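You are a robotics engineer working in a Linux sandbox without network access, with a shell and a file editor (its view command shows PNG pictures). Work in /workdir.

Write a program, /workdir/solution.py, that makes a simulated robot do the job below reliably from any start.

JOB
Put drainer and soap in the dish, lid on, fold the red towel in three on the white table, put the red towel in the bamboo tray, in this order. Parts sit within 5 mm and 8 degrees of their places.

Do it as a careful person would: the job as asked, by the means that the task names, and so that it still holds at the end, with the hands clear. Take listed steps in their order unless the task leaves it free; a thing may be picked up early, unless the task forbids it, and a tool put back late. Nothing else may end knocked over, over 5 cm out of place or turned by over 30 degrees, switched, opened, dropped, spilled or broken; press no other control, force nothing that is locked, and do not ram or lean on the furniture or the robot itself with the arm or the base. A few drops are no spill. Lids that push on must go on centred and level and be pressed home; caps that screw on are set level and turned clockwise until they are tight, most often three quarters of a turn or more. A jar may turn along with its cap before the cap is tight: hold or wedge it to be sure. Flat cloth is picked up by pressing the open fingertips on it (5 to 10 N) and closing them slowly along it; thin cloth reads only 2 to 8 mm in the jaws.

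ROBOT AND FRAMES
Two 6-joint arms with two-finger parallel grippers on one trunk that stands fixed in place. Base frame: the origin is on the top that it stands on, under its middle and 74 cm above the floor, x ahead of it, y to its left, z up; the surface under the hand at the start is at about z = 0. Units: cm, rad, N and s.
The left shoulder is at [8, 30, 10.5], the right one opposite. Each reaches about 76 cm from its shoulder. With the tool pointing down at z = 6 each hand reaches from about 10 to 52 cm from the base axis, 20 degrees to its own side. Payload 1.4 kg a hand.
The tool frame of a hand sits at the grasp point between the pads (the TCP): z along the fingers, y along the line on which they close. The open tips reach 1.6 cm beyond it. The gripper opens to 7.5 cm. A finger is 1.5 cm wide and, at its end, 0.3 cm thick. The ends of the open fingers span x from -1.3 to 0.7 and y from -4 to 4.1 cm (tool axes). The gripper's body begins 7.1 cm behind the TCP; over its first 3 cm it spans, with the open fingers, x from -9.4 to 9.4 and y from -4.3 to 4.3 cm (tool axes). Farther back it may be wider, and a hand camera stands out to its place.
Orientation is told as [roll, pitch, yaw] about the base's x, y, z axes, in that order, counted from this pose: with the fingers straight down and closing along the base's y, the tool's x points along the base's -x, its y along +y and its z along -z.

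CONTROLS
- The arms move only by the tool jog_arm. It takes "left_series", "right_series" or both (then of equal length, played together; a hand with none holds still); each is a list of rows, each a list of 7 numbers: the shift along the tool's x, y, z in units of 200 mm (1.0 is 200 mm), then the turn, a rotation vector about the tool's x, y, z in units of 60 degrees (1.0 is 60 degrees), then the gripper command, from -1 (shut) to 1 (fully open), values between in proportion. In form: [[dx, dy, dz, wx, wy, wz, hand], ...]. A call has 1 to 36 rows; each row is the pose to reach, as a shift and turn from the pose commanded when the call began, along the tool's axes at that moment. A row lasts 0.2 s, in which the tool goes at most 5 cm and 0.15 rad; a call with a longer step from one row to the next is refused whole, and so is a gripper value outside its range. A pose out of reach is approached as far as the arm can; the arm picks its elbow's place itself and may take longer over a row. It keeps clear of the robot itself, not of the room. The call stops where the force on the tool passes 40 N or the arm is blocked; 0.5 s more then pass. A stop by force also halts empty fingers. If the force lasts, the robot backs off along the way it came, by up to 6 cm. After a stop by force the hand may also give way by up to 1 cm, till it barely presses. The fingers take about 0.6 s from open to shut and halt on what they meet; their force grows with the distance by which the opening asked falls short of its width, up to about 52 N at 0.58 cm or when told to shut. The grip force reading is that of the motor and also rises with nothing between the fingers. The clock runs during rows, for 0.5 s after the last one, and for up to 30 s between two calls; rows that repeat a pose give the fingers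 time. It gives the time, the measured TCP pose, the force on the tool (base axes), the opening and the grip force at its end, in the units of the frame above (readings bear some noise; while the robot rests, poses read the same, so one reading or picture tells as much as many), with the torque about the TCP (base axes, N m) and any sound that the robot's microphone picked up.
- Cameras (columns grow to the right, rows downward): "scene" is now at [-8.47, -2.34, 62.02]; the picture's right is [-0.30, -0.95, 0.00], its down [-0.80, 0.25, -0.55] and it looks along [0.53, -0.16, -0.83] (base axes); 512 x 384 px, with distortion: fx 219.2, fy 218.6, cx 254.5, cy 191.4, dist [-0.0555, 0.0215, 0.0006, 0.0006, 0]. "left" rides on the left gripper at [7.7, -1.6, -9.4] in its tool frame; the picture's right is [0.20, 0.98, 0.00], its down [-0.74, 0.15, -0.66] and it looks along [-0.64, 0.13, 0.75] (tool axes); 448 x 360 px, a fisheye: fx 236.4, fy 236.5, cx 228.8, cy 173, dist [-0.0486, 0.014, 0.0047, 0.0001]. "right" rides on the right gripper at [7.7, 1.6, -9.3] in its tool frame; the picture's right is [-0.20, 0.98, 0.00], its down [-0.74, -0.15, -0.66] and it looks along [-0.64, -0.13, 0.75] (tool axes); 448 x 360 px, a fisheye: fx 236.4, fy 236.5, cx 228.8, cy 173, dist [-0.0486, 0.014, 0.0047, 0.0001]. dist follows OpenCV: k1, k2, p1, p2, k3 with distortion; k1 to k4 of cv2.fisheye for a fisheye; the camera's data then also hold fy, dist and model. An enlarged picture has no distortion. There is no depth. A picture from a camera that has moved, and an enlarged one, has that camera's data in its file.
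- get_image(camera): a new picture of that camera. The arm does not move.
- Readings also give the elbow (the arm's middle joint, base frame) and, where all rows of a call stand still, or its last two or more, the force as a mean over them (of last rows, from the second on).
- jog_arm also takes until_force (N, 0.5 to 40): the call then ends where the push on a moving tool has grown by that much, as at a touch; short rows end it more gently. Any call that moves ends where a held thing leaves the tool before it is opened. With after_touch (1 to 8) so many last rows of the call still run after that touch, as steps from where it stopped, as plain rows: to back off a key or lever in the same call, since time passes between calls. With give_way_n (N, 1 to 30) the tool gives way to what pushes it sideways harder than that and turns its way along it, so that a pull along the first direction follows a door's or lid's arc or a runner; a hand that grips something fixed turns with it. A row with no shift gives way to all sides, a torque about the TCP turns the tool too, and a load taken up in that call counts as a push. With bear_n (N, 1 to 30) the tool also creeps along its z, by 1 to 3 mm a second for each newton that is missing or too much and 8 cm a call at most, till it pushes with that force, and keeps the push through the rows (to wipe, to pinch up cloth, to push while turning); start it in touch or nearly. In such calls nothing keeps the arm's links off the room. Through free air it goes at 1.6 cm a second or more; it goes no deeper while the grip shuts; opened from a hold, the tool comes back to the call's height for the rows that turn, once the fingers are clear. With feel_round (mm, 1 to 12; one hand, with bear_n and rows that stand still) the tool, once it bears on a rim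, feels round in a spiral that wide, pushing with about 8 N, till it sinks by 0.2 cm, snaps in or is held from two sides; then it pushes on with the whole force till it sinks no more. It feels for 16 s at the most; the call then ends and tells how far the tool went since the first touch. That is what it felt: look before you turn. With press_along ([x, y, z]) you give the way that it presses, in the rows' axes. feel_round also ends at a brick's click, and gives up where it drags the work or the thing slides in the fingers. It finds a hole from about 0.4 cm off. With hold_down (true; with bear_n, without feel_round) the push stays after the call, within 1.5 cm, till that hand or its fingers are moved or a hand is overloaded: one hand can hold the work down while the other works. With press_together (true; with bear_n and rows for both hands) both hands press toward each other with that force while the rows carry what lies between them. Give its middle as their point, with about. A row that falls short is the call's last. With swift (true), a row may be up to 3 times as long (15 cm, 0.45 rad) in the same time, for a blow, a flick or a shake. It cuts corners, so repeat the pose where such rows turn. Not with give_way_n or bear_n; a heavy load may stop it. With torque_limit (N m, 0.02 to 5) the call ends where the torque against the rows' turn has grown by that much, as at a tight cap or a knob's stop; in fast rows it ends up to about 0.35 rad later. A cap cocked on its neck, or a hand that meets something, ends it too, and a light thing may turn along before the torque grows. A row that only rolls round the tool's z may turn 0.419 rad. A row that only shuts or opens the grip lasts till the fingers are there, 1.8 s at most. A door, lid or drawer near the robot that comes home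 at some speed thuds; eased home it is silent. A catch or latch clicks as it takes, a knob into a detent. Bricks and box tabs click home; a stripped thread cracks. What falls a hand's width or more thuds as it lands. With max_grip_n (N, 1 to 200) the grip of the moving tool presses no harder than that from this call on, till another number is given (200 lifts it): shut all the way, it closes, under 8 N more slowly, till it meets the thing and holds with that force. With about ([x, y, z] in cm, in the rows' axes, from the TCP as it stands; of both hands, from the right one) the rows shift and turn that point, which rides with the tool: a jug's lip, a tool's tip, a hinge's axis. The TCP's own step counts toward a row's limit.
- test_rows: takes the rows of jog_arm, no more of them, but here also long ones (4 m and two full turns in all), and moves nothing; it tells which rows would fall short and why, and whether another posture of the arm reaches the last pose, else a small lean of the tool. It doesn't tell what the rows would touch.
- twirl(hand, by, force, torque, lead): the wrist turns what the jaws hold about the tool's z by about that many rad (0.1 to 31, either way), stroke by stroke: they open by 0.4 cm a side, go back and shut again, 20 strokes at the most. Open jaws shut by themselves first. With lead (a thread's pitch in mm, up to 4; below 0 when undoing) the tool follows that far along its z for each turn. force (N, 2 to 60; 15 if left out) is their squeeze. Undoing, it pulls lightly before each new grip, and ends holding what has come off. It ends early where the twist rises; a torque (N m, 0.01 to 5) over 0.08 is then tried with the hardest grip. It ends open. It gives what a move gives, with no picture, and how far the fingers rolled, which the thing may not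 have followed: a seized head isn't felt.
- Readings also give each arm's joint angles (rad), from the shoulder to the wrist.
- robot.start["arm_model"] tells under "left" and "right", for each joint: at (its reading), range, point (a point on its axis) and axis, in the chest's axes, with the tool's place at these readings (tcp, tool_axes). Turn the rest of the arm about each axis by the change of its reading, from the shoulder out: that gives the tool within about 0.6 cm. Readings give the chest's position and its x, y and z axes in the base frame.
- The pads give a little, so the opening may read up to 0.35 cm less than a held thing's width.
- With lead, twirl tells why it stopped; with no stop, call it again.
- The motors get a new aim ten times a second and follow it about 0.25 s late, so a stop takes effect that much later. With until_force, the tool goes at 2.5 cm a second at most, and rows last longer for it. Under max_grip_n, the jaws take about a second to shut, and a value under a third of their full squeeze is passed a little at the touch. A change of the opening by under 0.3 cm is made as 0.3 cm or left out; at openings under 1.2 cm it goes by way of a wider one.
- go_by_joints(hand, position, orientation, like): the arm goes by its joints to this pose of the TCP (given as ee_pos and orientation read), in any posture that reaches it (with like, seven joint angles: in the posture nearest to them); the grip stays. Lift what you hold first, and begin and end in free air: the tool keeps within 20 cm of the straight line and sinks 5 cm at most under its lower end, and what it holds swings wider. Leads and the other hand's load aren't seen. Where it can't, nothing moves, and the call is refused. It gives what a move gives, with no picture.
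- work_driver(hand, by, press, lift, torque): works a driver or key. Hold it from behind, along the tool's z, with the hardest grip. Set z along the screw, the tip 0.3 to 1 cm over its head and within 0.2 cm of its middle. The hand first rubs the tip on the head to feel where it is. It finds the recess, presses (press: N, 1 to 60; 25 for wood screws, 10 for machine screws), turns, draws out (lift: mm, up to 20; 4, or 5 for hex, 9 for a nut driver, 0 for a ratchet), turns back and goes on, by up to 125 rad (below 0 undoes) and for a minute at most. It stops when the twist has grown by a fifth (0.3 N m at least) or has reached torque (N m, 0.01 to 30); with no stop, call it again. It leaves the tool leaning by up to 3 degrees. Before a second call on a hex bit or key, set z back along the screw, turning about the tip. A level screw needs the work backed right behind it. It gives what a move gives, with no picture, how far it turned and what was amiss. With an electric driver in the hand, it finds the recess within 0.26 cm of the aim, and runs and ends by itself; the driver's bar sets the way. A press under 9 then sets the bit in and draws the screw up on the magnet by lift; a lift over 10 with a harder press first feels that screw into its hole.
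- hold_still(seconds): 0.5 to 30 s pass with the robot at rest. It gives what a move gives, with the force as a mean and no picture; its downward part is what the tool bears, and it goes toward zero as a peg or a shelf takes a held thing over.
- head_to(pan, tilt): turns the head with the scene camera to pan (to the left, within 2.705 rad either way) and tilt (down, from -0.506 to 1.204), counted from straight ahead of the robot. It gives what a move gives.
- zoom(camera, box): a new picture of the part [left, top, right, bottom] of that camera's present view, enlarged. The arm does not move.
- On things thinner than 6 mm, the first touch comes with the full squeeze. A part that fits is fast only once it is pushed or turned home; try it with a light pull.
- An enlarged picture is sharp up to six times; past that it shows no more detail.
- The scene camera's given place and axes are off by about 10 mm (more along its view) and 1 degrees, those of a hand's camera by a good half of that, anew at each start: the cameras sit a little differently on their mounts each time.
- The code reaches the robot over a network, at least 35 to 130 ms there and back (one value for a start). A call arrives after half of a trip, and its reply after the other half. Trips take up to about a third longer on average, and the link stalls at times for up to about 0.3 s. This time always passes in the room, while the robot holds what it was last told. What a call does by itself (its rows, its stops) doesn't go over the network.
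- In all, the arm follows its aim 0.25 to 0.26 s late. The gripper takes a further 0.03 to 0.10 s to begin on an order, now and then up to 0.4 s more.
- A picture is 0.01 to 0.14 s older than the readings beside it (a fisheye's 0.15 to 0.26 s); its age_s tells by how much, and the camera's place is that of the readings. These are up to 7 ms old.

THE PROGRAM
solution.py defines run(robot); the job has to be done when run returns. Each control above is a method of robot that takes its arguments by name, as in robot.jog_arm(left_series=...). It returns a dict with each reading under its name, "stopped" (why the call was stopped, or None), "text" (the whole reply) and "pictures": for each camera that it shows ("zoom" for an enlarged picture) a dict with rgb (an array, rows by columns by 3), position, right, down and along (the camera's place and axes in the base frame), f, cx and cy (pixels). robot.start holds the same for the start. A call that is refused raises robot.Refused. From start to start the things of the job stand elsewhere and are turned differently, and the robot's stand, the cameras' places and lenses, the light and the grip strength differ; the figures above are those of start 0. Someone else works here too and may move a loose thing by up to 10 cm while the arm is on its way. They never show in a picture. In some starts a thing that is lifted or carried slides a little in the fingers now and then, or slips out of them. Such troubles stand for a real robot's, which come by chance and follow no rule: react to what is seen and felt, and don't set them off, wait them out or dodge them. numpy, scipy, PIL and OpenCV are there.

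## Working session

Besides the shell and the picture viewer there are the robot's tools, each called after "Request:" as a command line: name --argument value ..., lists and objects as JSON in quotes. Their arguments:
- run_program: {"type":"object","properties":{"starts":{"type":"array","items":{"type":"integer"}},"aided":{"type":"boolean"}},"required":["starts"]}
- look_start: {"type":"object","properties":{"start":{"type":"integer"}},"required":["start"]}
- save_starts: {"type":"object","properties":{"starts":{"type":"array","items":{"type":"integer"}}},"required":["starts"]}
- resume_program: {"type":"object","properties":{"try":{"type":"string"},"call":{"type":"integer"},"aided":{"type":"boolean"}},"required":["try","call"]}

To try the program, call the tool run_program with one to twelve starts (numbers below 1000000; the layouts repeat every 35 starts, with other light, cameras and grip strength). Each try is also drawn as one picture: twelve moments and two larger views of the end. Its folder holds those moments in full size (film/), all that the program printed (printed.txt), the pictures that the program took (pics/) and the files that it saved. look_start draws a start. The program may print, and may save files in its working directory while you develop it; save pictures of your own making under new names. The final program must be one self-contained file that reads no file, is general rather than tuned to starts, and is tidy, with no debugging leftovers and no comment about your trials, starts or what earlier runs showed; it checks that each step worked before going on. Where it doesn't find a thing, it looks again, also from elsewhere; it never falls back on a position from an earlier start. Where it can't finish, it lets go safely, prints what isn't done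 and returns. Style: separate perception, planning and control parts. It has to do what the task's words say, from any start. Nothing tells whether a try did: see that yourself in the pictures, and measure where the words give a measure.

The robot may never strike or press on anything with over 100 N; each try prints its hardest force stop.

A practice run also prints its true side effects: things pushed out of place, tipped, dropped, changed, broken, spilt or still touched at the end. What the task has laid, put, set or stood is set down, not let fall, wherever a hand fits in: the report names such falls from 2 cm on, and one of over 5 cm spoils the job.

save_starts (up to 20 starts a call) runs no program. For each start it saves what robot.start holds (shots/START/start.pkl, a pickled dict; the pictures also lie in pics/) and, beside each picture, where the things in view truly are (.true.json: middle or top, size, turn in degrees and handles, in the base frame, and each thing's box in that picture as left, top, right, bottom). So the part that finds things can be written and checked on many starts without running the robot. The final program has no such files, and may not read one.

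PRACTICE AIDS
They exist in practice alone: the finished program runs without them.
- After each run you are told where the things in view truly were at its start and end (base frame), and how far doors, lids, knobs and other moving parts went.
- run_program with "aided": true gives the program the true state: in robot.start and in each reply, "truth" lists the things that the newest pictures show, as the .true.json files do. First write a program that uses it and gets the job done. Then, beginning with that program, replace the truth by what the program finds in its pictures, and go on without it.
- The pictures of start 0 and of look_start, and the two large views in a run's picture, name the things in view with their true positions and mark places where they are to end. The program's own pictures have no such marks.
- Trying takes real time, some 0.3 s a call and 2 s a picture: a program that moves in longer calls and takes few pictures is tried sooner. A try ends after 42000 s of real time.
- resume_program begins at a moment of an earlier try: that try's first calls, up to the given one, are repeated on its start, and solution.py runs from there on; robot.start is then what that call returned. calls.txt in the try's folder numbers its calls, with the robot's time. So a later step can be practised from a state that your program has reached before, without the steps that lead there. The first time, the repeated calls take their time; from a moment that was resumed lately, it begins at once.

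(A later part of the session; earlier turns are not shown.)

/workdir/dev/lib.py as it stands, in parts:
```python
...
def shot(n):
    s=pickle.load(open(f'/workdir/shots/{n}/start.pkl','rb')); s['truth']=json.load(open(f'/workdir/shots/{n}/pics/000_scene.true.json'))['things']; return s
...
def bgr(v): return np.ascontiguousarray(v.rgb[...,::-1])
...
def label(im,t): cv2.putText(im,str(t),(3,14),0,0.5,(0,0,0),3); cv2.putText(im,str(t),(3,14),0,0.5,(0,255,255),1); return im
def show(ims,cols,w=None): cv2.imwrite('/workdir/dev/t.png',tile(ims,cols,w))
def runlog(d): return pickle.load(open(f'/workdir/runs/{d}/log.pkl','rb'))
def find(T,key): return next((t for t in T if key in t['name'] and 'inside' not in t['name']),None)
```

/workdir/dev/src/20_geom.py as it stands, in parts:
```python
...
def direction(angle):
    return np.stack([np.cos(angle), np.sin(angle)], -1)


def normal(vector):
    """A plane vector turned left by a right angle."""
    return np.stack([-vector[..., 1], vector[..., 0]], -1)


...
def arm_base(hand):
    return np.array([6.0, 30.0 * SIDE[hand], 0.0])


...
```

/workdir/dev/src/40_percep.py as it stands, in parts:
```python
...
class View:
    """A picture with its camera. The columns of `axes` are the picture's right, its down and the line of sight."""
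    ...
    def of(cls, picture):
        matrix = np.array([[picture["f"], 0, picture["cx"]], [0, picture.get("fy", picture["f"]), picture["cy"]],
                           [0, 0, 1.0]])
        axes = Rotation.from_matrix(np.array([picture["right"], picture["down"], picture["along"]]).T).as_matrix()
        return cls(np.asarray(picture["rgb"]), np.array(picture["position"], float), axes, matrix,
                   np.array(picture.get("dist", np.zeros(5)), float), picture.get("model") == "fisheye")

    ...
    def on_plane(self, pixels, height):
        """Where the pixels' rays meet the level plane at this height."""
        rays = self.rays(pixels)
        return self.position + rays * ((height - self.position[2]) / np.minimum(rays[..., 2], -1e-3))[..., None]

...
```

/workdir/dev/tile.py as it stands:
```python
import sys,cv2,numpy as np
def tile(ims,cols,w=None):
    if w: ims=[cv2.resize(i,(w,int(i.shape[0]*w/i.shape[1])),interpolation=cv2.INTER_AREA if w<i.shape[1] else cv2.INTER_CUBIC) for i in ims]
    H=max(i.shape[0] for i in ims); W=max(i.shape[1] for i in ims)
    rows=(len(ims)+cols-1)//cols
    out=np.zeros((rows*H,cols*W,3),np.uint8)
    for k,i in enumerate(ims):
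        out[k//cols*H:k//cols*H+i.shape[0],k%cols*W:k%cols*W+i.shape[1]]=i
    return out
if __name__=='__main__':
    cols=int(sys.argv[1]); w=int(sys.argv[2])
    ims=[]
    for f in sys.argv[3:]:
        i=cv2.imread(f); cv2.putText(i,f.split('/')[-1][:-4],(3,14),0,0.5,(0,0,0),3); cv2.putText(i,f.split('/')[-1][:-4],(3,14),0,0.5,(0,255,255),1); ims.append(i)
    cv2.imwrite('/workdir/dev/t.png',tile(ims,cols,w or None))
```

View /workdir/start0/pics/000_scene.png

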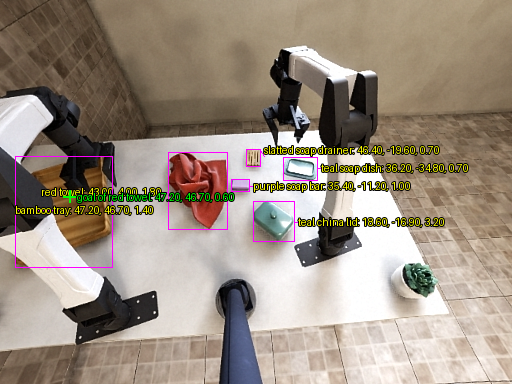

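```bash
cd /workdir
cat dev/t5.py; python3 dev/t5.py
```

```text
exec(open('/workdir/dev/lib.py').read())
ims=[]
for n in range(35):
    T=shot(n)['truth']; im=np.full((300,360,3),255,np.uint8); px=lambda P:np.stack([180-np.asarray(P)[...,1]*2.1,230-np.asarray(P)[...,0]*2.1],-1)
    def rect(t,c,k='centre'):
        d=direction(np.radians(t['yaw'])); s=t['size']; P=np.array(t[k][:2])+np.array([[a*s[0]/2*d+b*s[1]/2*normal(d)][0] for a,b in ((1,1),(1,-1),(-1,-1),(-1,1))]); poly(im,px(P),c)
    tb=find(T,'table'); 
    if tb: rect(tb,(0,0,0),'top')
    for k,c in (('tray',(0,120,200)),('dish',(160,160,0)),('drainer',(0,120,200)),('soap bar',(200,0,200)),('lid',(0,160,0))):
        t=find(T,k)
        if t: rect(t,c)
    tw=find(T,'towel'); 
    if tw: poly(im,px(np.array(tw['own_corners'])),(0,0,255))
    for h in HANDS: cv2.circle(im,tuple(px(arm_base(h)).astype(int).tolist()),10,(0,0,0))
    cv2.circle(im,tuple(px(arm_base('right')).astype(int).tolist()),int(70*2.1),(200,200,200)); cv2.circle(im,tuple(px(arm_base('left')).astype(int).tolist()),int(70*2.1),(200,200,200)); cv2.circle(im,(180,230),5,(0,0,0))
    t=find(T,'tray')
    if t:
        c=np.array(t['centre'][:2]); d=direction(np.radians(t['yaw']))*np.sign(t['size'][0]-t['size'][1]); d=d if t['size'][0]>t['size'][1] else normal(d); E=[c+12*d,c-12*d]; E.sort(key=lambda e:np.linalg.norm(e-[6,-30]))
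        print(n,c.round(),round(np.degrees(heading(E[1]-E[0]))),'near end from right %.0f, from left %.0f; other end from left %.0f'%(np.linalg.norm(E[0]-[6,-30]),np.linalg.norm(E[0]-[6,30]),np.linalg.norm(E[1]-[6,30])))
    ims.append(label(im,n))
show(ims,7,270)
0 [47. 47.] 7 near end from right 81, from left 33; other end from left 56
1 [78. 42.] 134 near end from right 103, from left 81; other end from left 67
2 [56. 55.] 142 near end from right 97, from left 62; other end from left 52
3 [37. 34.] 7 near end from right 65, from left 20; other end from left 44
4 [36. 46.] -2 near end from right 78, from left 24; other end from left 45
5 [40. 38.] 149 near end from right 76, from left 45; other end from left 28
6 [43. 44.] 148 near end from right 83, from left 48; other end from left 34
7 [39. 31.] -10 near end from right 66, from left 21; other end from left 45
8 [37. 38.] 0 near end from right 70, from left 21; other end from left 44
9 [35. 44.] -3 near end from right 77, from left 22; other end from left 43
10 [31. 44.] 19 near end from right 71, from left 17; other end from left 40
11 [38. 25.] -9 near end from right 60, from left 20; other end from left 44
12 [42. 43.] -24 near end from right 82, from left 30; other end from left 47
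13 [53. 50.] 124 near end from right 88, from left 55; other end from left 50
14 [66. 41.] 119 near end from right 90, from left 66; other end from left 59
15 [62. 47.] -25 near end from right 94, from left 51; other end from left 68
16 [40. 26.] -13 near end from right 62, from left 22; other end from left 46
17 [49. 40.] -24 near end from right 81, from left 35; other end from left 54
18 [55. 51.] -25 near end from right 94, from left 46; other end from left 62
19 [29. 52.] -5 near end from right 84, from left 26; other end from left 41
20 [45. 46.] -21 near end from right 85, from left 34; other end from left 52
21 [40. 30.] 15 near end from right 61, from left 22; other end from left 46
22 [47. 39.] -23 near end from right 79, from left 33; other end from left 52
23 [40. 37.] 12 near end from right 68, from left 22; other end from left 46
24 [45. 19.] -23 near end from right 61, from left 28; other end from left 52
25 [39. 36.] -6 near end from right 71, from left 23; other end from left 46
26 [70. 52.] 130 near end from right 103, from left 73; other end from left 65
27 [42. 25.] -23 near end from right 65, from left 25; other end from left 48
28 [47. 56.] -19 near end from right 94, from left 42; other end from left 57
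29 [40. 42.] 0 near end from right 75, from left 25; other end from left 48
30 [38. 50.] -8 near end from right 84, from left 29; other end from left 47
31 [70. 37.] -36 near end from right 92, from left 56; other end from left 74
32 [37. 39.] -4 near end from right 73, from left 22; other end from left 44
33 [22. 59.] 5 near end from right 88, from left 28; other end from left 41
34 [42. 44.] -19 near end from right 81, from left 30; other end from left 49
```

View /workdir/dev/t.png

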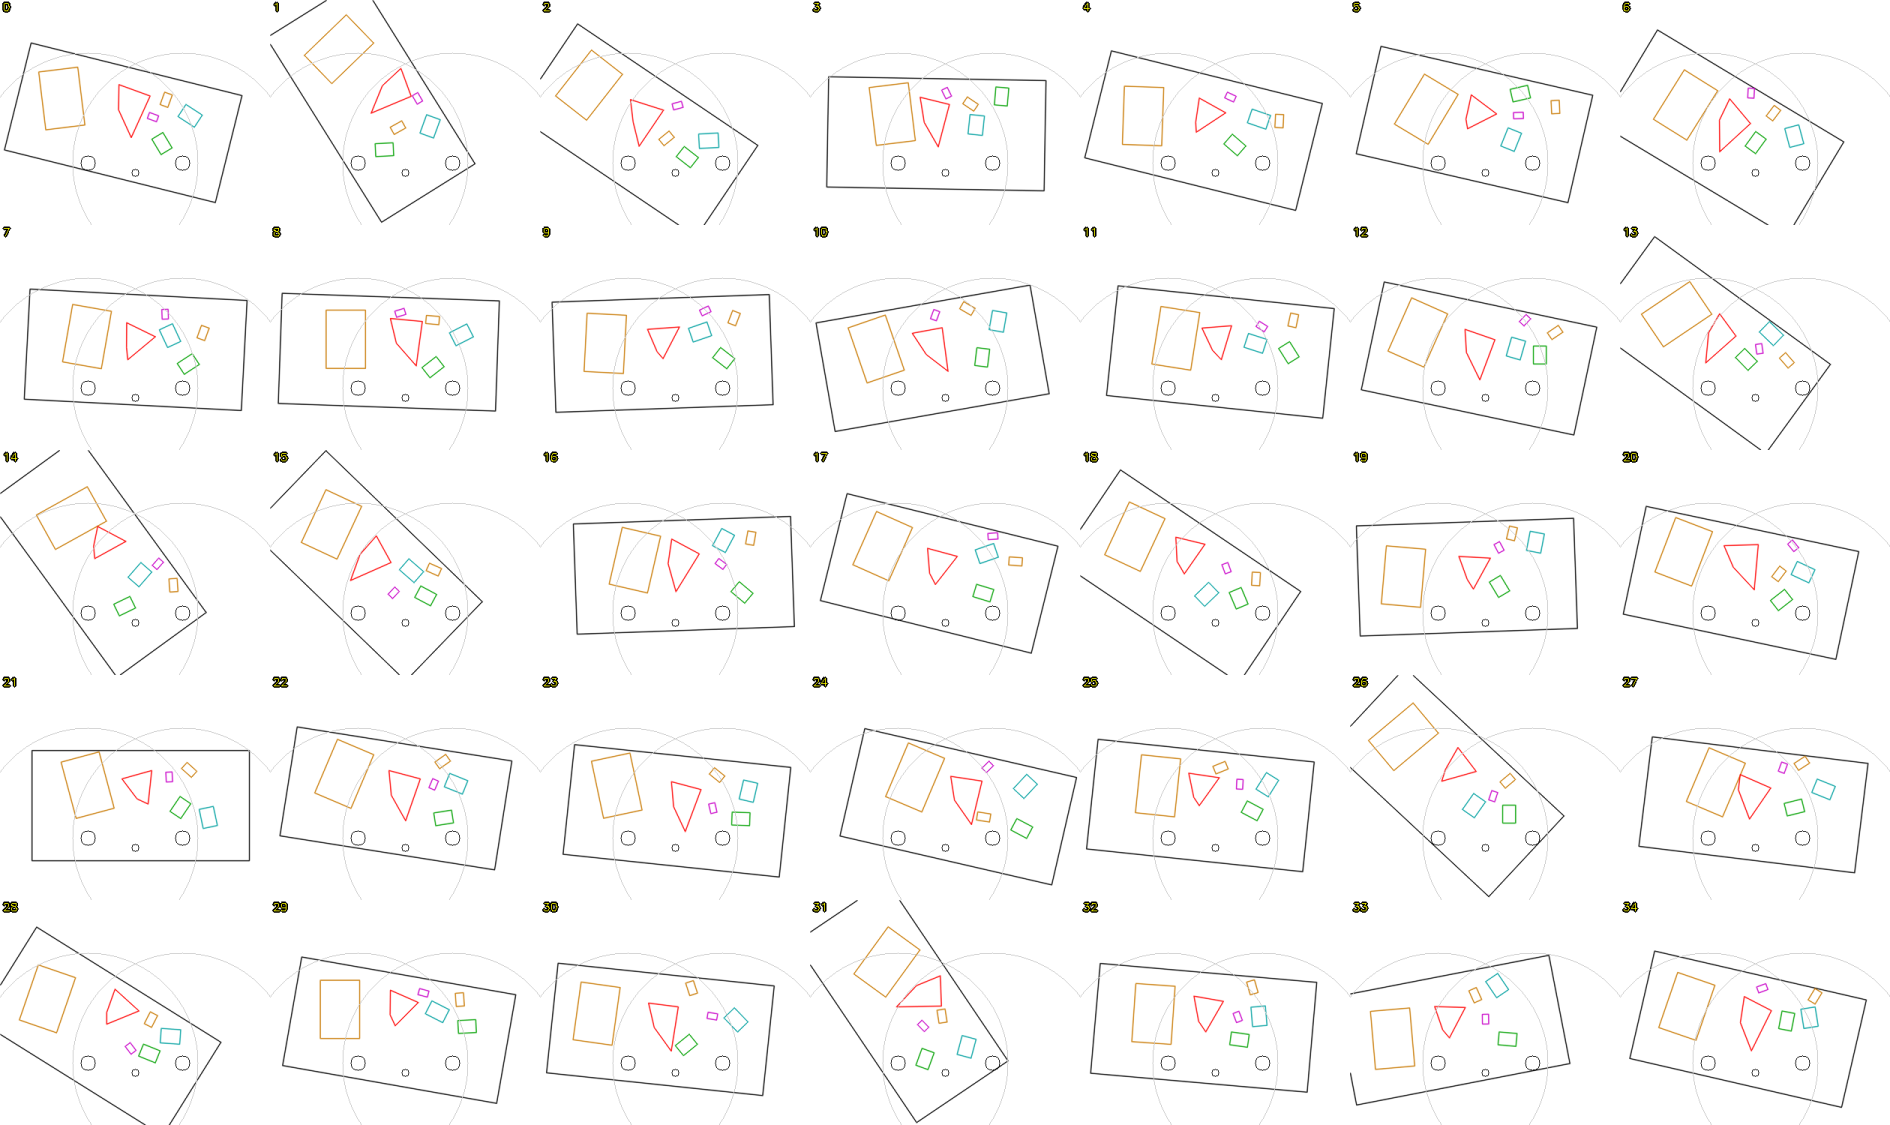

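```bash
cd /workdir && cat > dev/t7.py <<'E'
exec(open('/workdir/dev/lib.py').read())
for n in range(35):
    T=shot(n)['truth']; tw=find(T,'towel'); C=np.array(tw['own_corners']); tb=find(T,'table'); d=normal(direction(np.radians(tb['yaw']))); d=d*np.sign(d[0])
    D=lambda h,p:np.linalg.norm(np.array(p[:2])-arm_base(h)[:2])
    s=''
    for k in ('dish','drainer','soap bar','lid'):
        t=find(T,k); s+=' %s(%d,%d|R%d L%d)'%(k[:3],*t['centre'][:2],D('right',t['centre']),D('left',t['centre'])) if t else ' -'
    print(n,'far %.0f'%(np.array(tb['top'][:2])@d+35),'c3',C[3,:2].round(),'R%d L%d'%(D('right',C[3]),D('left',C[3])),'c2',C[2].round(),'R%d L%d'%(D('right',C[2]),D('left',C[2])),s)
E
python3 dev/t7.py
```

```text
0 far 64 c3 [49. -9.] R47 L58 c2 [22.  3.  0.] R36 L31  dis(36,-34|R30 L71) dra(46,-19|R41 L63) soa(35,-11|R34 L50) lid(18,-16|R18 L48)
1 far 41 c3 [49. -4.] R50 L54 c2 [38. 22.  2.] R60 L32  dis(29,-15|R27 L51) dra(28,4|R41 L33) soa(47,-7|R46 L55) lid(14,13|R44 L18)
2 far 44 c3 [40.  8.] R50 L40 c2 [17. 23.  4.] R54 L12  dis(20,-21|R16 L53) dra(21,5|R38 L29) soa(42,-1|R46 L48) lid(10,-7|R22 L37)
3 far 60 c3 [43. -3.] R46 L49 c2 [16.  4.  3.] R36 L27  dis(30,-19|R26 L55) dra(43,-16|R40 L59) soa(50,0|R53 L54) lid(48,-35|R42 L78)
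4 far 59 c3 [38. -7.] R39 L48 c2 [26. 12.  3.] R46 L26  dis(34,-27|R28 L64) dra(32,-40|R28 L75) soa(48,-9|R46 L57) lid(17,-12|R21 L43)
5 far 63 c3 [37. -7.] R38 L48 c2 [28. 11.  3.] R46 L28  dis(21,-16|R20 L48) dra(41,-44|R38 L82) soa(36,-21|R31 L59) lid(50,-22|R44 L68)
6 far 46 c3 [31.  3.] R41 L36 c2 [13. 23.  0.] R53 L10  dis(23,-24|R18 L57) dra(37,-11|R36 L52) soa(50,2|R55 L52) lid(19,0|R32 L32)
7 far 65 c3 [ 39. -13.] R37 L53 c2 [24.  5.  2.] R39 L31  dis(39,-22|R34 L61) dra(41,-43|R37 L81) soa(53,-18|R48 L67) lid(21,-33|R15 L65)
8 far 64 c3 [ 48. -11.] R46 L58 c2 [20. -7.  0.] R27 L39  dis(40,-35|R34 L73) dra(49,-17|R45 L64) soa(54,3|R58 L54) lid(19,-17|R18 L49)
9 far 63 c3 [45. -3.] R47 L50 c2 [25.  8.  3.] R42 L29  dis(41,-15|R38 L58) dra(50,-37|R45 L80) soa(55,-19|R50 L69) lid(25,-30|R19 L63)
10 far 61 c3 [44.  2.] R50 L47 c2 [17. -2.  3.] R30 L33  dis(48,-33|R42 L76) dra(56,-14|R53 L67) soa(52,6|R59 L52) lid(25,-23|R20 L56)
11 far 64 c3 [ 46. -10.] R44 L56 c2 [24. -4.  4.] R31 L38  dis(34,-25|R28 L62) dra(49,-49|R47 L90) soa(45,-29|R39 L71) lid(28,-46|R28 L79)
12 far 59 c3 [37. -6.] R39 L47 c2 [11.  4.  1.] R33 L27  dis(31,-19|R27 L55) dra(41,-44|R38 L82) soa(49,-25|R43 L70) lid(27,-34|R21 L67)
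13 far 45 c3 [39. 12.] R53 L37 c2 [22. 32.  0.] R63 L16  dis(40,-10|R40 L53) dra(23,-20|R20 L53) soa(31,-2|R37 L41) lid(24,5|R40 L30)
14 far 40 c3 [52.  6.] R58 L51 c2 [41. 26.  3.] R65 L35  dis(30,-2|R36 L41) dra(23,-24|R18 L57) soa(37,-14|R35 L54) lid(10,6|R37 L23)
15 far 44 c3 [38.  9.] R50 L38 c2 [27. 35.  4.] R68 L21  dis(33,-3|R37 L43) dra(33,-18|R30 L55) soa(19,7|R39 L26) lid(17,-12|R20 L44)
16 far 65 c3 [ 44. -15.] R40 L58 c2 [20. -0.  2.] R32 L33  dis(52,-30|R46 L76) dra(53,-47|R51 L91) soa(37,-28|R31 L66) lid(19,-42|R18 L73)
17 far 65 c3 [42. -8.] R42 L52 c2 [24.  6.  3.] R40 L30  dis(44,-26|R38 L67) dra(39,-44|R36 L81) soa(55,-30|R49 L77) lid(18,-24|R14 L55)
18 far 47 c3 [50.  7.] R57 L49 c2 [31. 20.  3.] R55 L27  dis(18,5|R37 L27) dra(27,-25|R22 L59) soa(34,-7|R36 L46) lid(15,-14|R17 L45)
19 far 64 c3 [41. -3.] R44 L48 c2 [21.  8.  3.] R40 L27  dis(51,-31|R45 L76) dra(56,-16|R52 L69) soa(47,-8|R47 L57) lid(23,-9|R27 L42)
20 far 58 c3 [50. -2.] R51 L54 c2 [21.  1.  0.] R34 L32  dis(32,-30|R26 L65) dra(31,-15|R29 L51) soa(48,-24|R43 L68) lid(14,-16|R15 L47)
21 far 62 c3 [ 49. -10.] R47 L59 c2 [28. -8.  3.] R30 L43  dis(19,-46|R21 L77) dra(49,-34|R43 L77) soa(45,-21|R39 L64) lid(25,-28|R19 L61)
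22 far 65 c3 [ 44. -10.] R43 L54 c2 [17. -0.  3.] R31 L32  dis(40,-32|R34 L71) dra(54,-23|R49 L72) soa(40,-18|R36 L58) lid(19,-24|R14 L55)
23 far 58 c3 [ 37. -16.] R33 L55 c2 [10. -6.  2.] R24 L36  dis(36,-46|R34 L82) dra(46,-26|R40 L69) soa(25,-23|R20 L57) lid(18,-41|R16 L72)
24 far 62 c3 [ 42. -23.] R37 L64 c2 [ 15. -17.   3.] R16 L47  dis(39,-50|R39 L87) dra(19,-24|R14 L55) soa(51,-26|R45 L72) lid(12,-48|R19 L78)
25 far 61 c3 [44. -2.] R47 L50 c2 [27. 10.  4.] R45 L28  dis(40,-33|R34 L71) dra(50,-3|R52 L55) soa(40,-15|R37 L57) lid(23,-23|R18 L56)
26 far 49 c3 [48.  6.] R55 L48 c2 [42. 28.  4.] R68 L36  dis(26,7|R42 L30) dra(42,-14|R39 L57) soa(32,-5|R36 L44) lid(21,-15|R21 L47)
27 far 62 c3 [ 38. -10.] R37 L51 c2 [18.  4.  0.] R35 L29  dis(37,-43|R33 L79) dra(53,-29|R47 L76) soa(50,-17|R46 L65) lid(25,-24|R20 L58)
28 far 45 c3 [39. -2.] R43 L46 c2 [31. 18.  3.] R54 L27  dis(23,-22|R18 L55) dra(33,-9|R34 L48) soa(15,3|R34 L28) lid(12,-8|R22 L39)
29 far 61 c3 [45. -8.] R44 L54 c2 [30.  6.  3.] R43 L33  dis(38,-20|R34 L60) dra(46,-34|R40 L76) soa(50,-11|R48 L61) lid(29,-39|R25 L73)
30 far 61 c3 [42. -2.] R45 L48 c2 [14.  3.  2.] R33 L28  dis(33,-38|R28 L73) dra(53,-10|R51 L62) soa(36,-23|R30 L61) lid(17,-7|R25 L38)
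31 far 37 c3 [42.  2.] R48 L45 c2 [42. 31.  1.] R70 L35  dis(16,-13|R19 L44) dra(36,2|R43 L40) soa(29,14|R50 L28) lid(8,12|R42 L17)
32 far 63 c3 [45. -5.] R46 L52 c2 [26.  6.  3.] R41 L31  dis(35,-27|R29 L64) dra(54,-23|R48 L72) soa(35,-14|R33 L53) lid(21,-15|R21 L47)
33 far 66 c3 [42. 13.] R55 L39 c2 [22. 23.  3.] R55 L17  dis(55,-7|R54 L62) dra(49,6|R56 L49) soa(34,0|R41 L41) lid(21,-14|R22 L46)
34 far 61 c3 [ 40. -10.] R38 L52 c2 [14.  2.  0.] R33 L28  dis(35,-34|R29 L70) dra(48,-37|R43 L80) soa(53,-4|R54 L58) lid(32,-19|R28 L56)
```

```bash
cd /workdir && python3 - <<'E'
exec(open('/workdir/dev/lib.py').read())
ims=[]
for s in (0,1,3):
    st,log=runlog(f'008_start{s}')
    for e in log:
        n,name,kw,r=e[:4]
        if s==0: print(n,name,{k:v for k,v in kw.items() if 'series' not in k},list(r.get('pictures',{})))
        for c,p in r.get('pictures',{}).items():
            ims.append(label(bgr(View.of(p)),f'{s}:{n}'))
print(len(ims))
show(ims[:30],5,380)
E
```

```text
1 head_to {'pan': 0, 'tilt': 1.0} []
2 jog_arm {} []
3 jog_arm {} []
4 get_image {'camera': 'scene'} ['scene']
5 zoom {'camera': 'scene', 'box': [314.5395009566202, 232.40780039942535, 410.5395009566202, 304.40780039942535]} ['zoom']
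6 zoom {'camera': 'scene', 'box': [98.4418207518483, 232.5692476820724, 194.4418207518483, 304.5692476820724]} ['zoom']
7 zoom {'camera': 'scene', 'box': [314.2920467656125, 148.86496555135903, 394.2920467656125, 208.86496555135903]} ['zoom']
8 zoom {'camera': 'scene', 'box': [267.10093600247046, 126.60480999187774, 347.10093600247046, 186.60480999187774]} ['zoom']
9 zoom {'camera': 'scene', 'box': [247.08958138503584, 150.16607918053373, 327.08958138503584, 210.16607918053373]} ['zoom']
10 zoom {'camera': 'scene', 'box': [272.0813735874174, 192.395422401721, 352.0813735874174, 252.395422401721]} ['zoom']
11 zoom {'camera': 'scene', 'box': [178.11296525303763, 112.89764930646123, 308.1129652530376, 210.39764930646123]} ['zoom']
12 zoom {'camera': 'scene', 'box': [113.11296525303763, 64.14764930646123, 373.1129652530376, 259.14764930646123]} ['zoom']
13 zoom {'camera': 'scene', 'box': [45.007900909842135, 90.67811764743914, 215.00790090984214, 218.17811764743914]} ['zoom']
29
```

View /workdir/dev/t.png

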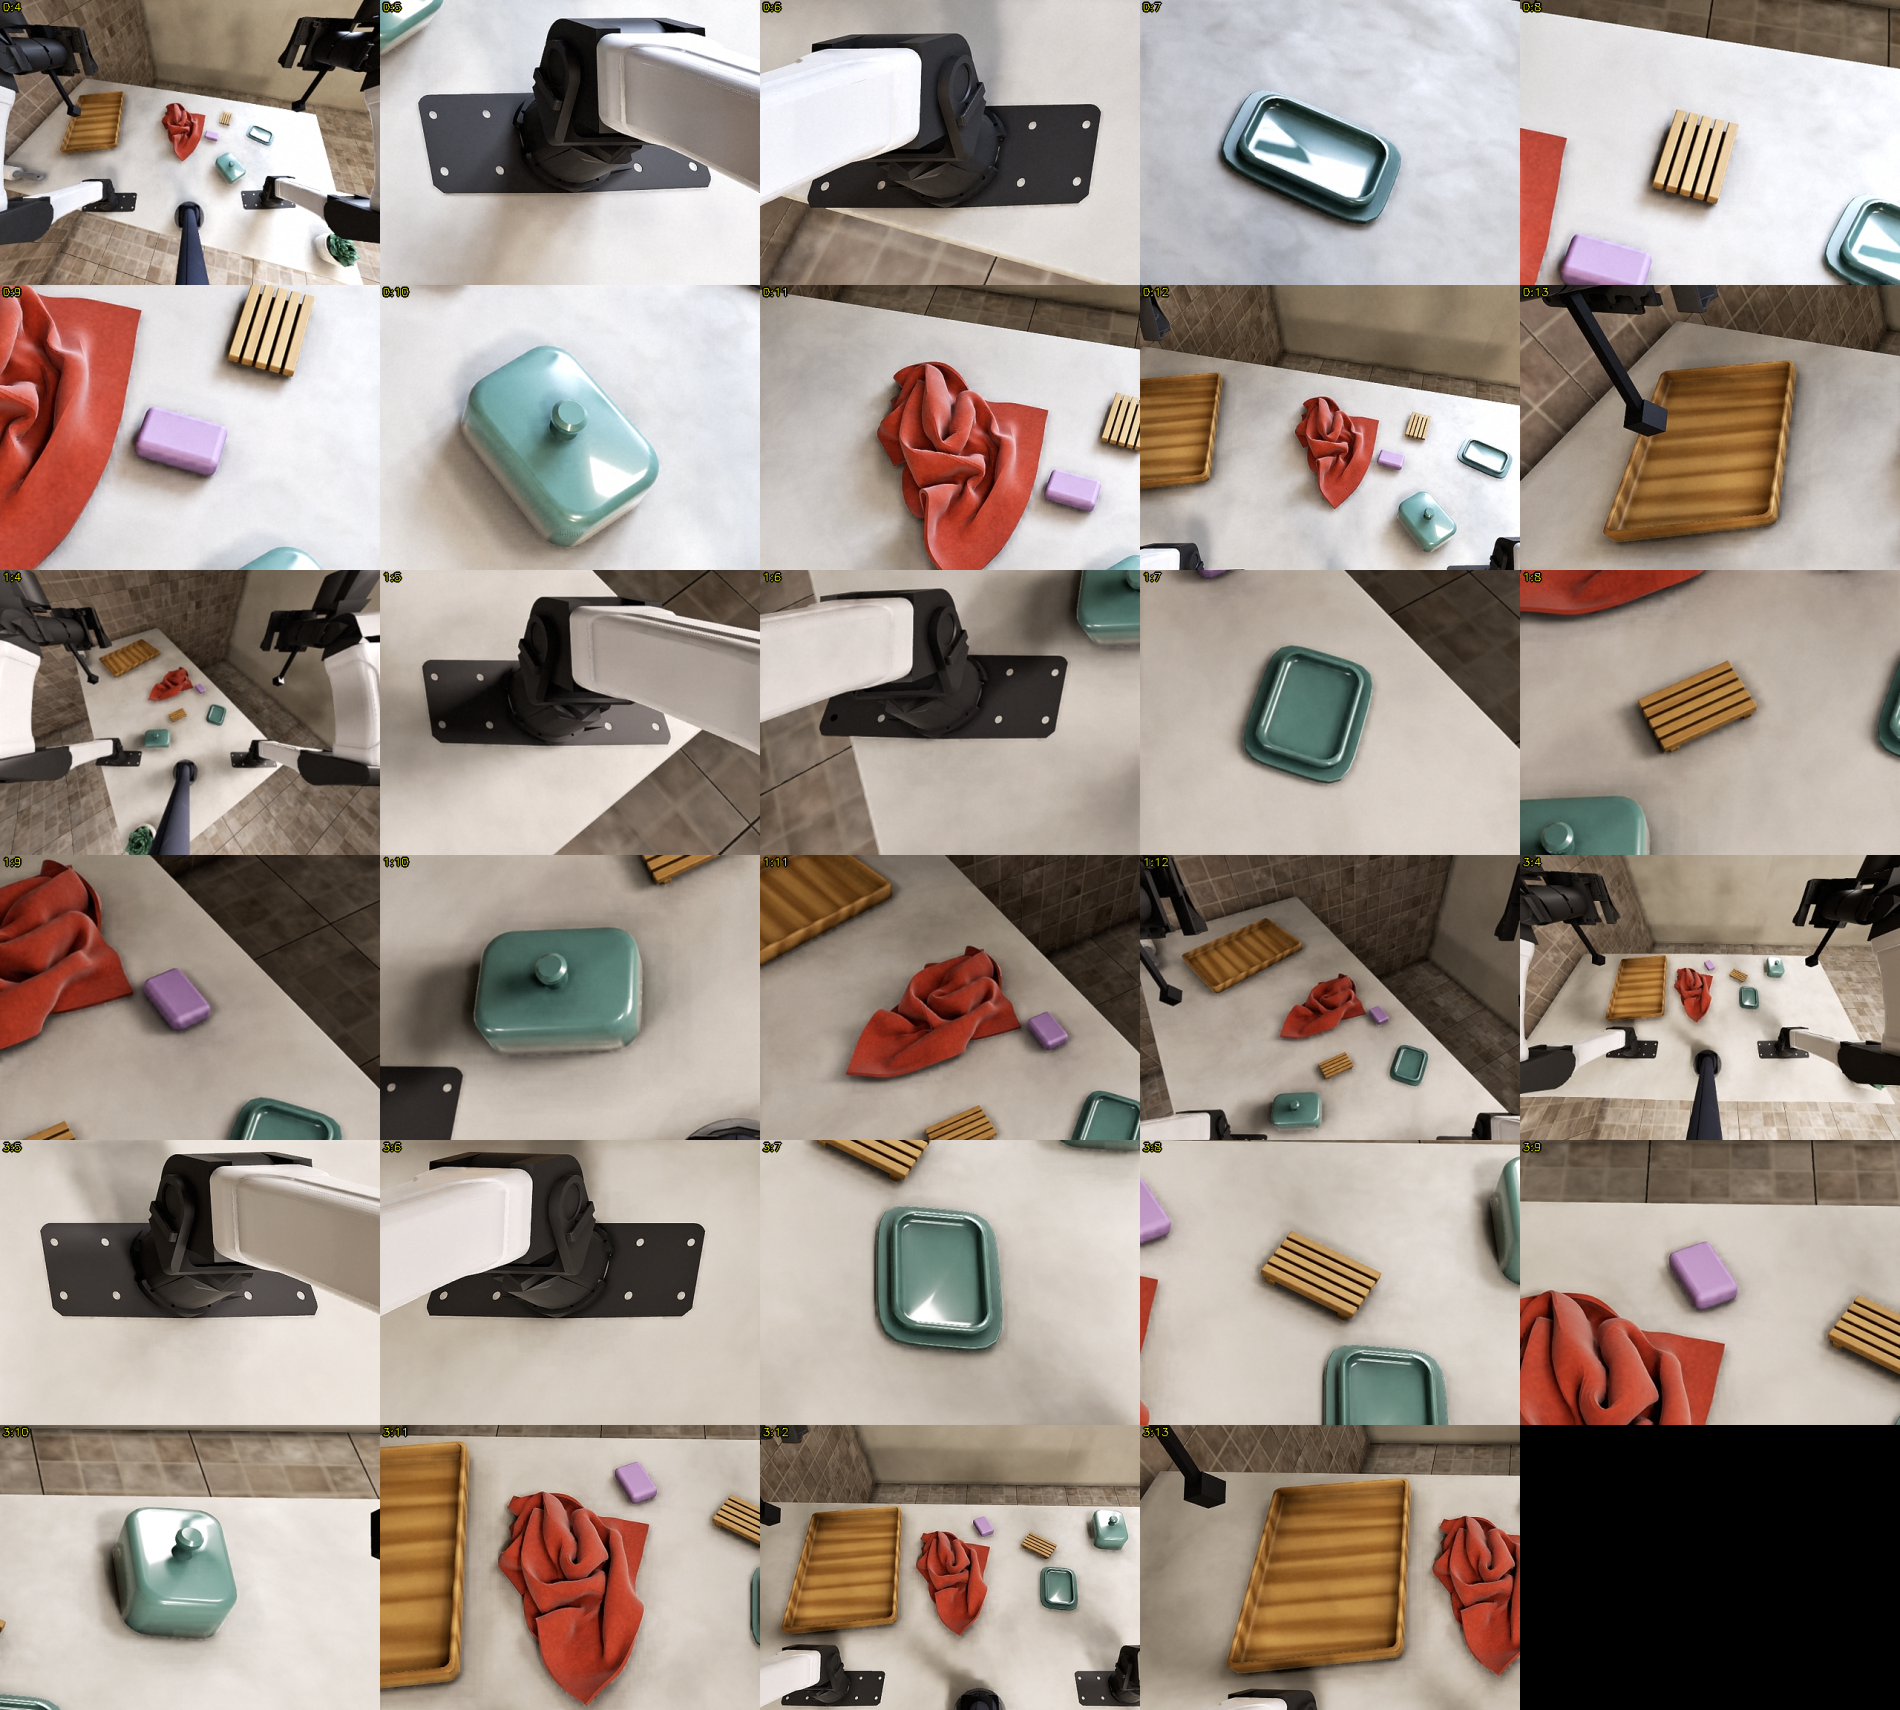

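```bash
cd /workdir && cat > dev/t8.py <<'E'
exec(open('/workdir/dev/lib.py').read())
from collections import defaultdict
S=defaultdict(set)
for n in range(40):
    for t in shot(n)['truth']:
        if 'size' in t: S[t['name']].add(tuple(t['size']))
print(dict(S))
for s in range(12):
    st,log=runlog(f'008_start{s}')
    for e in log[4:6]:
        v=View.of(e[3]['pictures']['zoom']); g=v.rgb.max(-1).astype(np.float32)
        th=cv2.morphologyEx(g,cv2.MORPH_TOPHAT,np.ones((25,25)))
        op=g-th
        lab,k=ndimage.label((th>45)&(op<110))
        out=[]
        for i in range(1,k+1):
            r,c=np.nonzero(lab==i)
            if 30<len(r)<250 and np.ptp(r)<20 and np.ptp(c)<20 and len(r)>0.6*(np.ptp(r)+1)*(np.ptp(c)+1): out.append(v.on_plane(np.array([c.mean(),r.mean()]),0.1)[:2].round(1).tolist())
        print(s,sorted(out,key=lambda p:(round(p[1]/2),p[0])))
print(log[3][3].keys(), log[3][3].get('truth'))
E
python3 dev/t8.py | cut -c1-900
```

```text
{'teal soap dish': {(12.4, 9.2, 1.3)}, 'slatted soap drainer': {(8.4, 5.2, 1.3)}, 'purple soap bar': {(6.2, 4.0, 1.9)}, 'teal china lid': {(11.4, 8.2, 6.3)}, 'white table': {(138.0, 70.0)}, 'bamboo tray inside': {(23.0, 35.0)}, 'bamboo tray': {(25.0, 37.0, 2.8)}, 'succulent': {(8.4, 8.4, 10.5)}, 'lint roller': {(21.7, 5.1, 5.1)}}
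0 [[4.2, -38.3], [7.6, -26.9], [4.0, -24.6], [7.9, -24.5], [3.9, -20.7], [7.8, -20.6]]
0 [[3.2, 20.5], [7.1, 20.5], [3.1, 24.4], [7.0, 24.5], [-3.0, 25.2], [3.0, 34.2], [2.9, 38.1]]
1 [[-4.3, -39.3], [4.8, -33.0], [4.8, -23.2], [8.8, -23.2], [4.9, -19.2], [8.8, -19.3]]
1 [[5.2, 22.1], [9.2, 22.0], [5.3, 26.0], [9.2, 25.9], [5.4, 35.8]]
2 [[3.8, -39.6], [3.8, -35.6], [3.8, -25.6], [7.9, -25.6], [3.9, -21.5], [7.9, -21.6]]
2 [[4.1, 21.0], [8.2, 21.1], [4.1, 25.1], [8.2, 25.1], [4.2, 35.4]]
3 [[15.4, -42.3], [4.2, -39.0], [4.9, -38.2], [5.2, -38.8], [4.4, -33.7], [4.9, -34.2], [9.3, -29.7], [4.9, -24.3], [8.9, -24.3], [4.9, -20.3], [8.9, -20.3]]
3 [[4.9, 21.5], [8.9, 21.5], [4.9, 25.5], [8.9, 25.5], [4.9, 35.4], [4.9, 39.4]]
4 [[4.4, -37.6], [10.5, -28.0], [4.3, -23.9], [8.2, -23.9], [4.2, -20.0], [8.2, -19.9]]
4 [[3.9, 21.9], [7.9, 22.0], [3.8, 26.0], [7.8, 26.0], [3.7, 36.1], [3.7, 40.2]]
5 [[5.2, -38.3], [11.7, -31.6], [5.2, -24.5], [9.2, -24.5], [5.2, -20.5], [9.2, -20.5]]
5 [[5.2, 21.1], [9.2, 21.1], [-2.8, 25.4], [5.2, 25.1], [9.2, 25.1], [5.2, 35.0], [5.2, 38.9]]
6 [[4.9, -38.3], [4.8, -34.3], [4.6, -24.5], [8.5, -24.4], [4.5, -20.5], [8.4, -20.4]]
6 [[3.6, 21.2], [7.6, 21.3], [3.6, 25.2], [7.5, 25.3], [3.4, 35.3], [3.3, 39.3]]
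7 [[4.2, -39.1], [9.5, -29.1], [10.6, -29.5], [4.2, -25.2], [8.2, -25.2], [4.3, -21.3], [8.2, -21.3]]
7 [[4.3, 20.5], [8.3, 20.5], [4.3, 24.5], [8.3, 24.5], [10.7, 28.6], [4.3, 34.5], [4.3, 38.5]]
8 [[4.9, -37.2], [15.0, -35.8], [4.9, -33.3], [11.3, -27.6], [4.9, -23.5], [8.9, -23.4], [4.9, -19.5], [8.9, -19.5]]
8 [[4.9, 22.3], [8.9, 22.3], [4.9, 26.3], [8.9, 26.4], [4.9, 36.4], [4.9, 40.5], [4.1, 41.7]]
9 [[13.5, -44.7], [3.7, -40.4], [14.0, -37.9], [9.9, -30.4], [3.6, -26.1], [7.6, -26.1], [3.6, -22.1], [7.6, -22.0]]
9 [[3.4, 20.1], [7.4, 20.1], [3.4, 24.1], [7.4, 24.1], [3.4, 34.0], [3.3, 38.0]]
10 [[5.5, -39.5], [5.5, -35.5], [7.3, -32.3], [11.7, -29.9], [5.5, -25.7], [9.4, -25.7], [5.4, -21.8], [9.4, -21.8]]
10 [[5.3, 19.2], [9.2, 19.3], [5.2, 23.2], [9.1, 23.2], [11.4, 27.0], [5.2, 32.9], [5.2, 36.8]]
11 [[3.7, -38.8], [13.2, -38.0], [5.4, -35.4], [3.8, -34.9], [4.0, -25.2], [7.9, -25.3], [4.0, -21.3], [8.0, -21.4]]
11 [[4.8, 20.0], [8.8, 19.9], [4.9, 23.9], [8.9, 23.8], [5.1, 33.8], [6.8, 34.0], [5.2, 37.8]]
dict_keys(['stopped', 'text', 'taken', 'truth', 'pictures']) [{'name': 'teal soap dish', 'centre': [34.6, -25.5, 0.7], 'size': [12.4, 9.2, 1.3], 'yaw': 72.0, 'tilt': 0, 'foot_top_z': [0.0, 1.3]}, {'name': 'slatted soap drainer', 'centre': [49.2, -49.5, 0.7], 'size': [8.4, 5.2, 1.3], 'yaw': -12.0, 'tilt': 0, 'foot_top_z': [0.0, 1.3]}, {'name': 'purple soap bar', 'centre': [45.3, -29.5, 1.0], 'size': [6.2, 4.0, 1.9], 'yaw': -122.0, 'tilt': 0, 'foot_top_z': [0.0, 1.9]}, {'name': 'teal china lid', 'centre': [28.7, -46.7, 3.2], 'size': [11.4, 8.2, 6.3], 'yaw': 32.0, 'tilt': 0, 'foot_top_z': [0.0, 6.3]}, {'name': 'red towel', 'centre': [35.5, -2.6, 2.0], 'corners': [[20.4, -5.8, 1.4], [31.1, -14.2, 2.4], [45.8, -10.3, 0.3], [44.3, 8.5, 0.7]], 'top_z': 6.0, 'own_corners':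 [[44.3, 8.5, 0.7], [30.2, 1.8, 0.3], [24.2, -3.8, 3.5], [45.8, -10.3, 0.3]], 'lies_open': 0.28}, {'name': 'white table', 'to
```

```bash
cd /workdir && python3 - <<'E'
exec(open('/workdir/dev/lib.py').read())
ims=[]
st,log=runlog(f'006_start0')
for e in log:
    n,name,kw,r=e[:4]
    for c,p in r.get('pictures',{}).items():
        ims.append(label(bgr(View.of(p)),f'{n} {c}')); print(n,c,kw,p['rgb'].shape,p['f'])
show(ims[:12],4,448)
E
```

```text
2 scene {'camera': 'scene'} (384, 512, 3) 219.2
3 zoom {'camera': 'scene', 'box': [305.2177188714047, 200.9691299723876, 415.2177188714047, 283.4691299723876]} (384, 512, 3) 980.6
4 zoom {'camera': 'scene', 'box': [93.73439780991885, 201.16682558852003, 203.73439780991885, 283.66682558852006]} (384, 512, 3) 976.3
6 right {'camera': 'right'} (360, 448, 3) 236.4
7 zoom {'camera': 'scene', 'box': [319.2351058275058, 106.59556618883803, 409.2351058275058, 174.09556618883803]} (384, 512, 3) 1194.2
9 right {'camera': 'right'} (360, 448, 3) 236.4
10 zoom {'camera': 'scene', 'box': [319.7501474025016, 107.19794251753865, 409.7501474025016, 174.69794251753865]} (384, 512, 3) 1194.2
12 right {'camera': 'right'} (360, 448, 3) 236.4
13 zoom {'camera': 'scene', 'box': [319.0376062319527, 107.37150414736055, 409.0376062319527, 174.87150414736055]} (384, 512, 3) 1194.2
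15 right {'camera': 'right'} (360, 448, 3) 236.4
16 zoom {'camera': 'scene', 'box': [312.04368469974384, 118.77852718102872, 402.04368469974384, 186.27852718102872]} (384, 512, 3) 1200.6
19 right {'camera': 'right'} (360, 448, 3) 236.4
20 zoom {'camera': 'scene', 'box': [267.5350871980712, 82.00685046770903, 357.5350871980712, 149.50685046770903]} (384, 512, 3) 1199.9
22 right {'camera': 'right'} (360, 448, 3) 236.4
23 zoom {'camera': 'scene', 'box': [267.3310217086004, 82.2934022640163, 357.3310217086004, 149.7934022640163]} (384, 512, 3) 1201.4
25 right {'camera': 'right'} (360, 448, 3) 236.4
26 zoom {'camera': 'scene', 'box': [264.2117419514057, 95.64803805001867, 354.2117419514057, 163.14803805001867]} (384, 512, 3) 1208.6
29 right {'camera': 'right'} (360, 448, 3) 236.4
30 zoom {'camera': 'scene', 'box': [245.47961371731571, 110.14142308812393, 335.4796137173157, 177.64142308812393]} (384, 512, 3) 1221.9
32 right {'camera': 'right'} (360, 448, 3) 236.4
33 zoom {'camera': 'scene', 'box': [245.57093358862937, 108.56472765798583, 335.5709335886294, 176.06472765798583]} (384, 512, 3) 1220.4
35 right {'camera': 'right'} (360, 448, 3) 236.4
36 zoom {'camera': 'scene', 'box': [244.6309102010834, 109.26208343427334, 334.6309102010834, 176.76208343427334]} (384, 512, 3) 1221.9
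38 right {'camera': 'right'} (360, 448, 3) 236.4
39 zoom {'camera': 'scene', 'box': [243.22073310141923, 120.63906422547996, 333.2207331014192, 188.13906422547996]} (384, 512, 3) 1226.4
42 right {'camera': 'right'} (360, 448, 3) 236.4
43 zoom {'camera': 'scene', 'box': [272.4826405584804, 152.05841797380975, 362.4826405584804, 219.55841797380975]} (384, 512, 3) 1226.4
45 right {'camera': 'right'} (360, 448, 3) 236.4
46 zoom {'camera': 'scene', 'box': [271.2458347833056, 151.58334644659234, 361.2458347833056, 219.08334644659234]} (384, 512, 3) 1226.4
48 right {'camera': 'right'} (360, 448, 3) 236.4
49 zoom {'camera': 'scene', 'box': [271.6429677280819, 152.0697578630069, 361.6429677280819, 219.5697578630069]} (384, 512, 3) 1226.4
51 right {'camera': 'right'} (360, 448, 3) 236.4
52 zoom {'camera': 'scene', 'box': [270.0426384127036, 157.97195910081112, 360.0426384127036, 225.47195910081112]} (384, 512, 3) 1227.9
```

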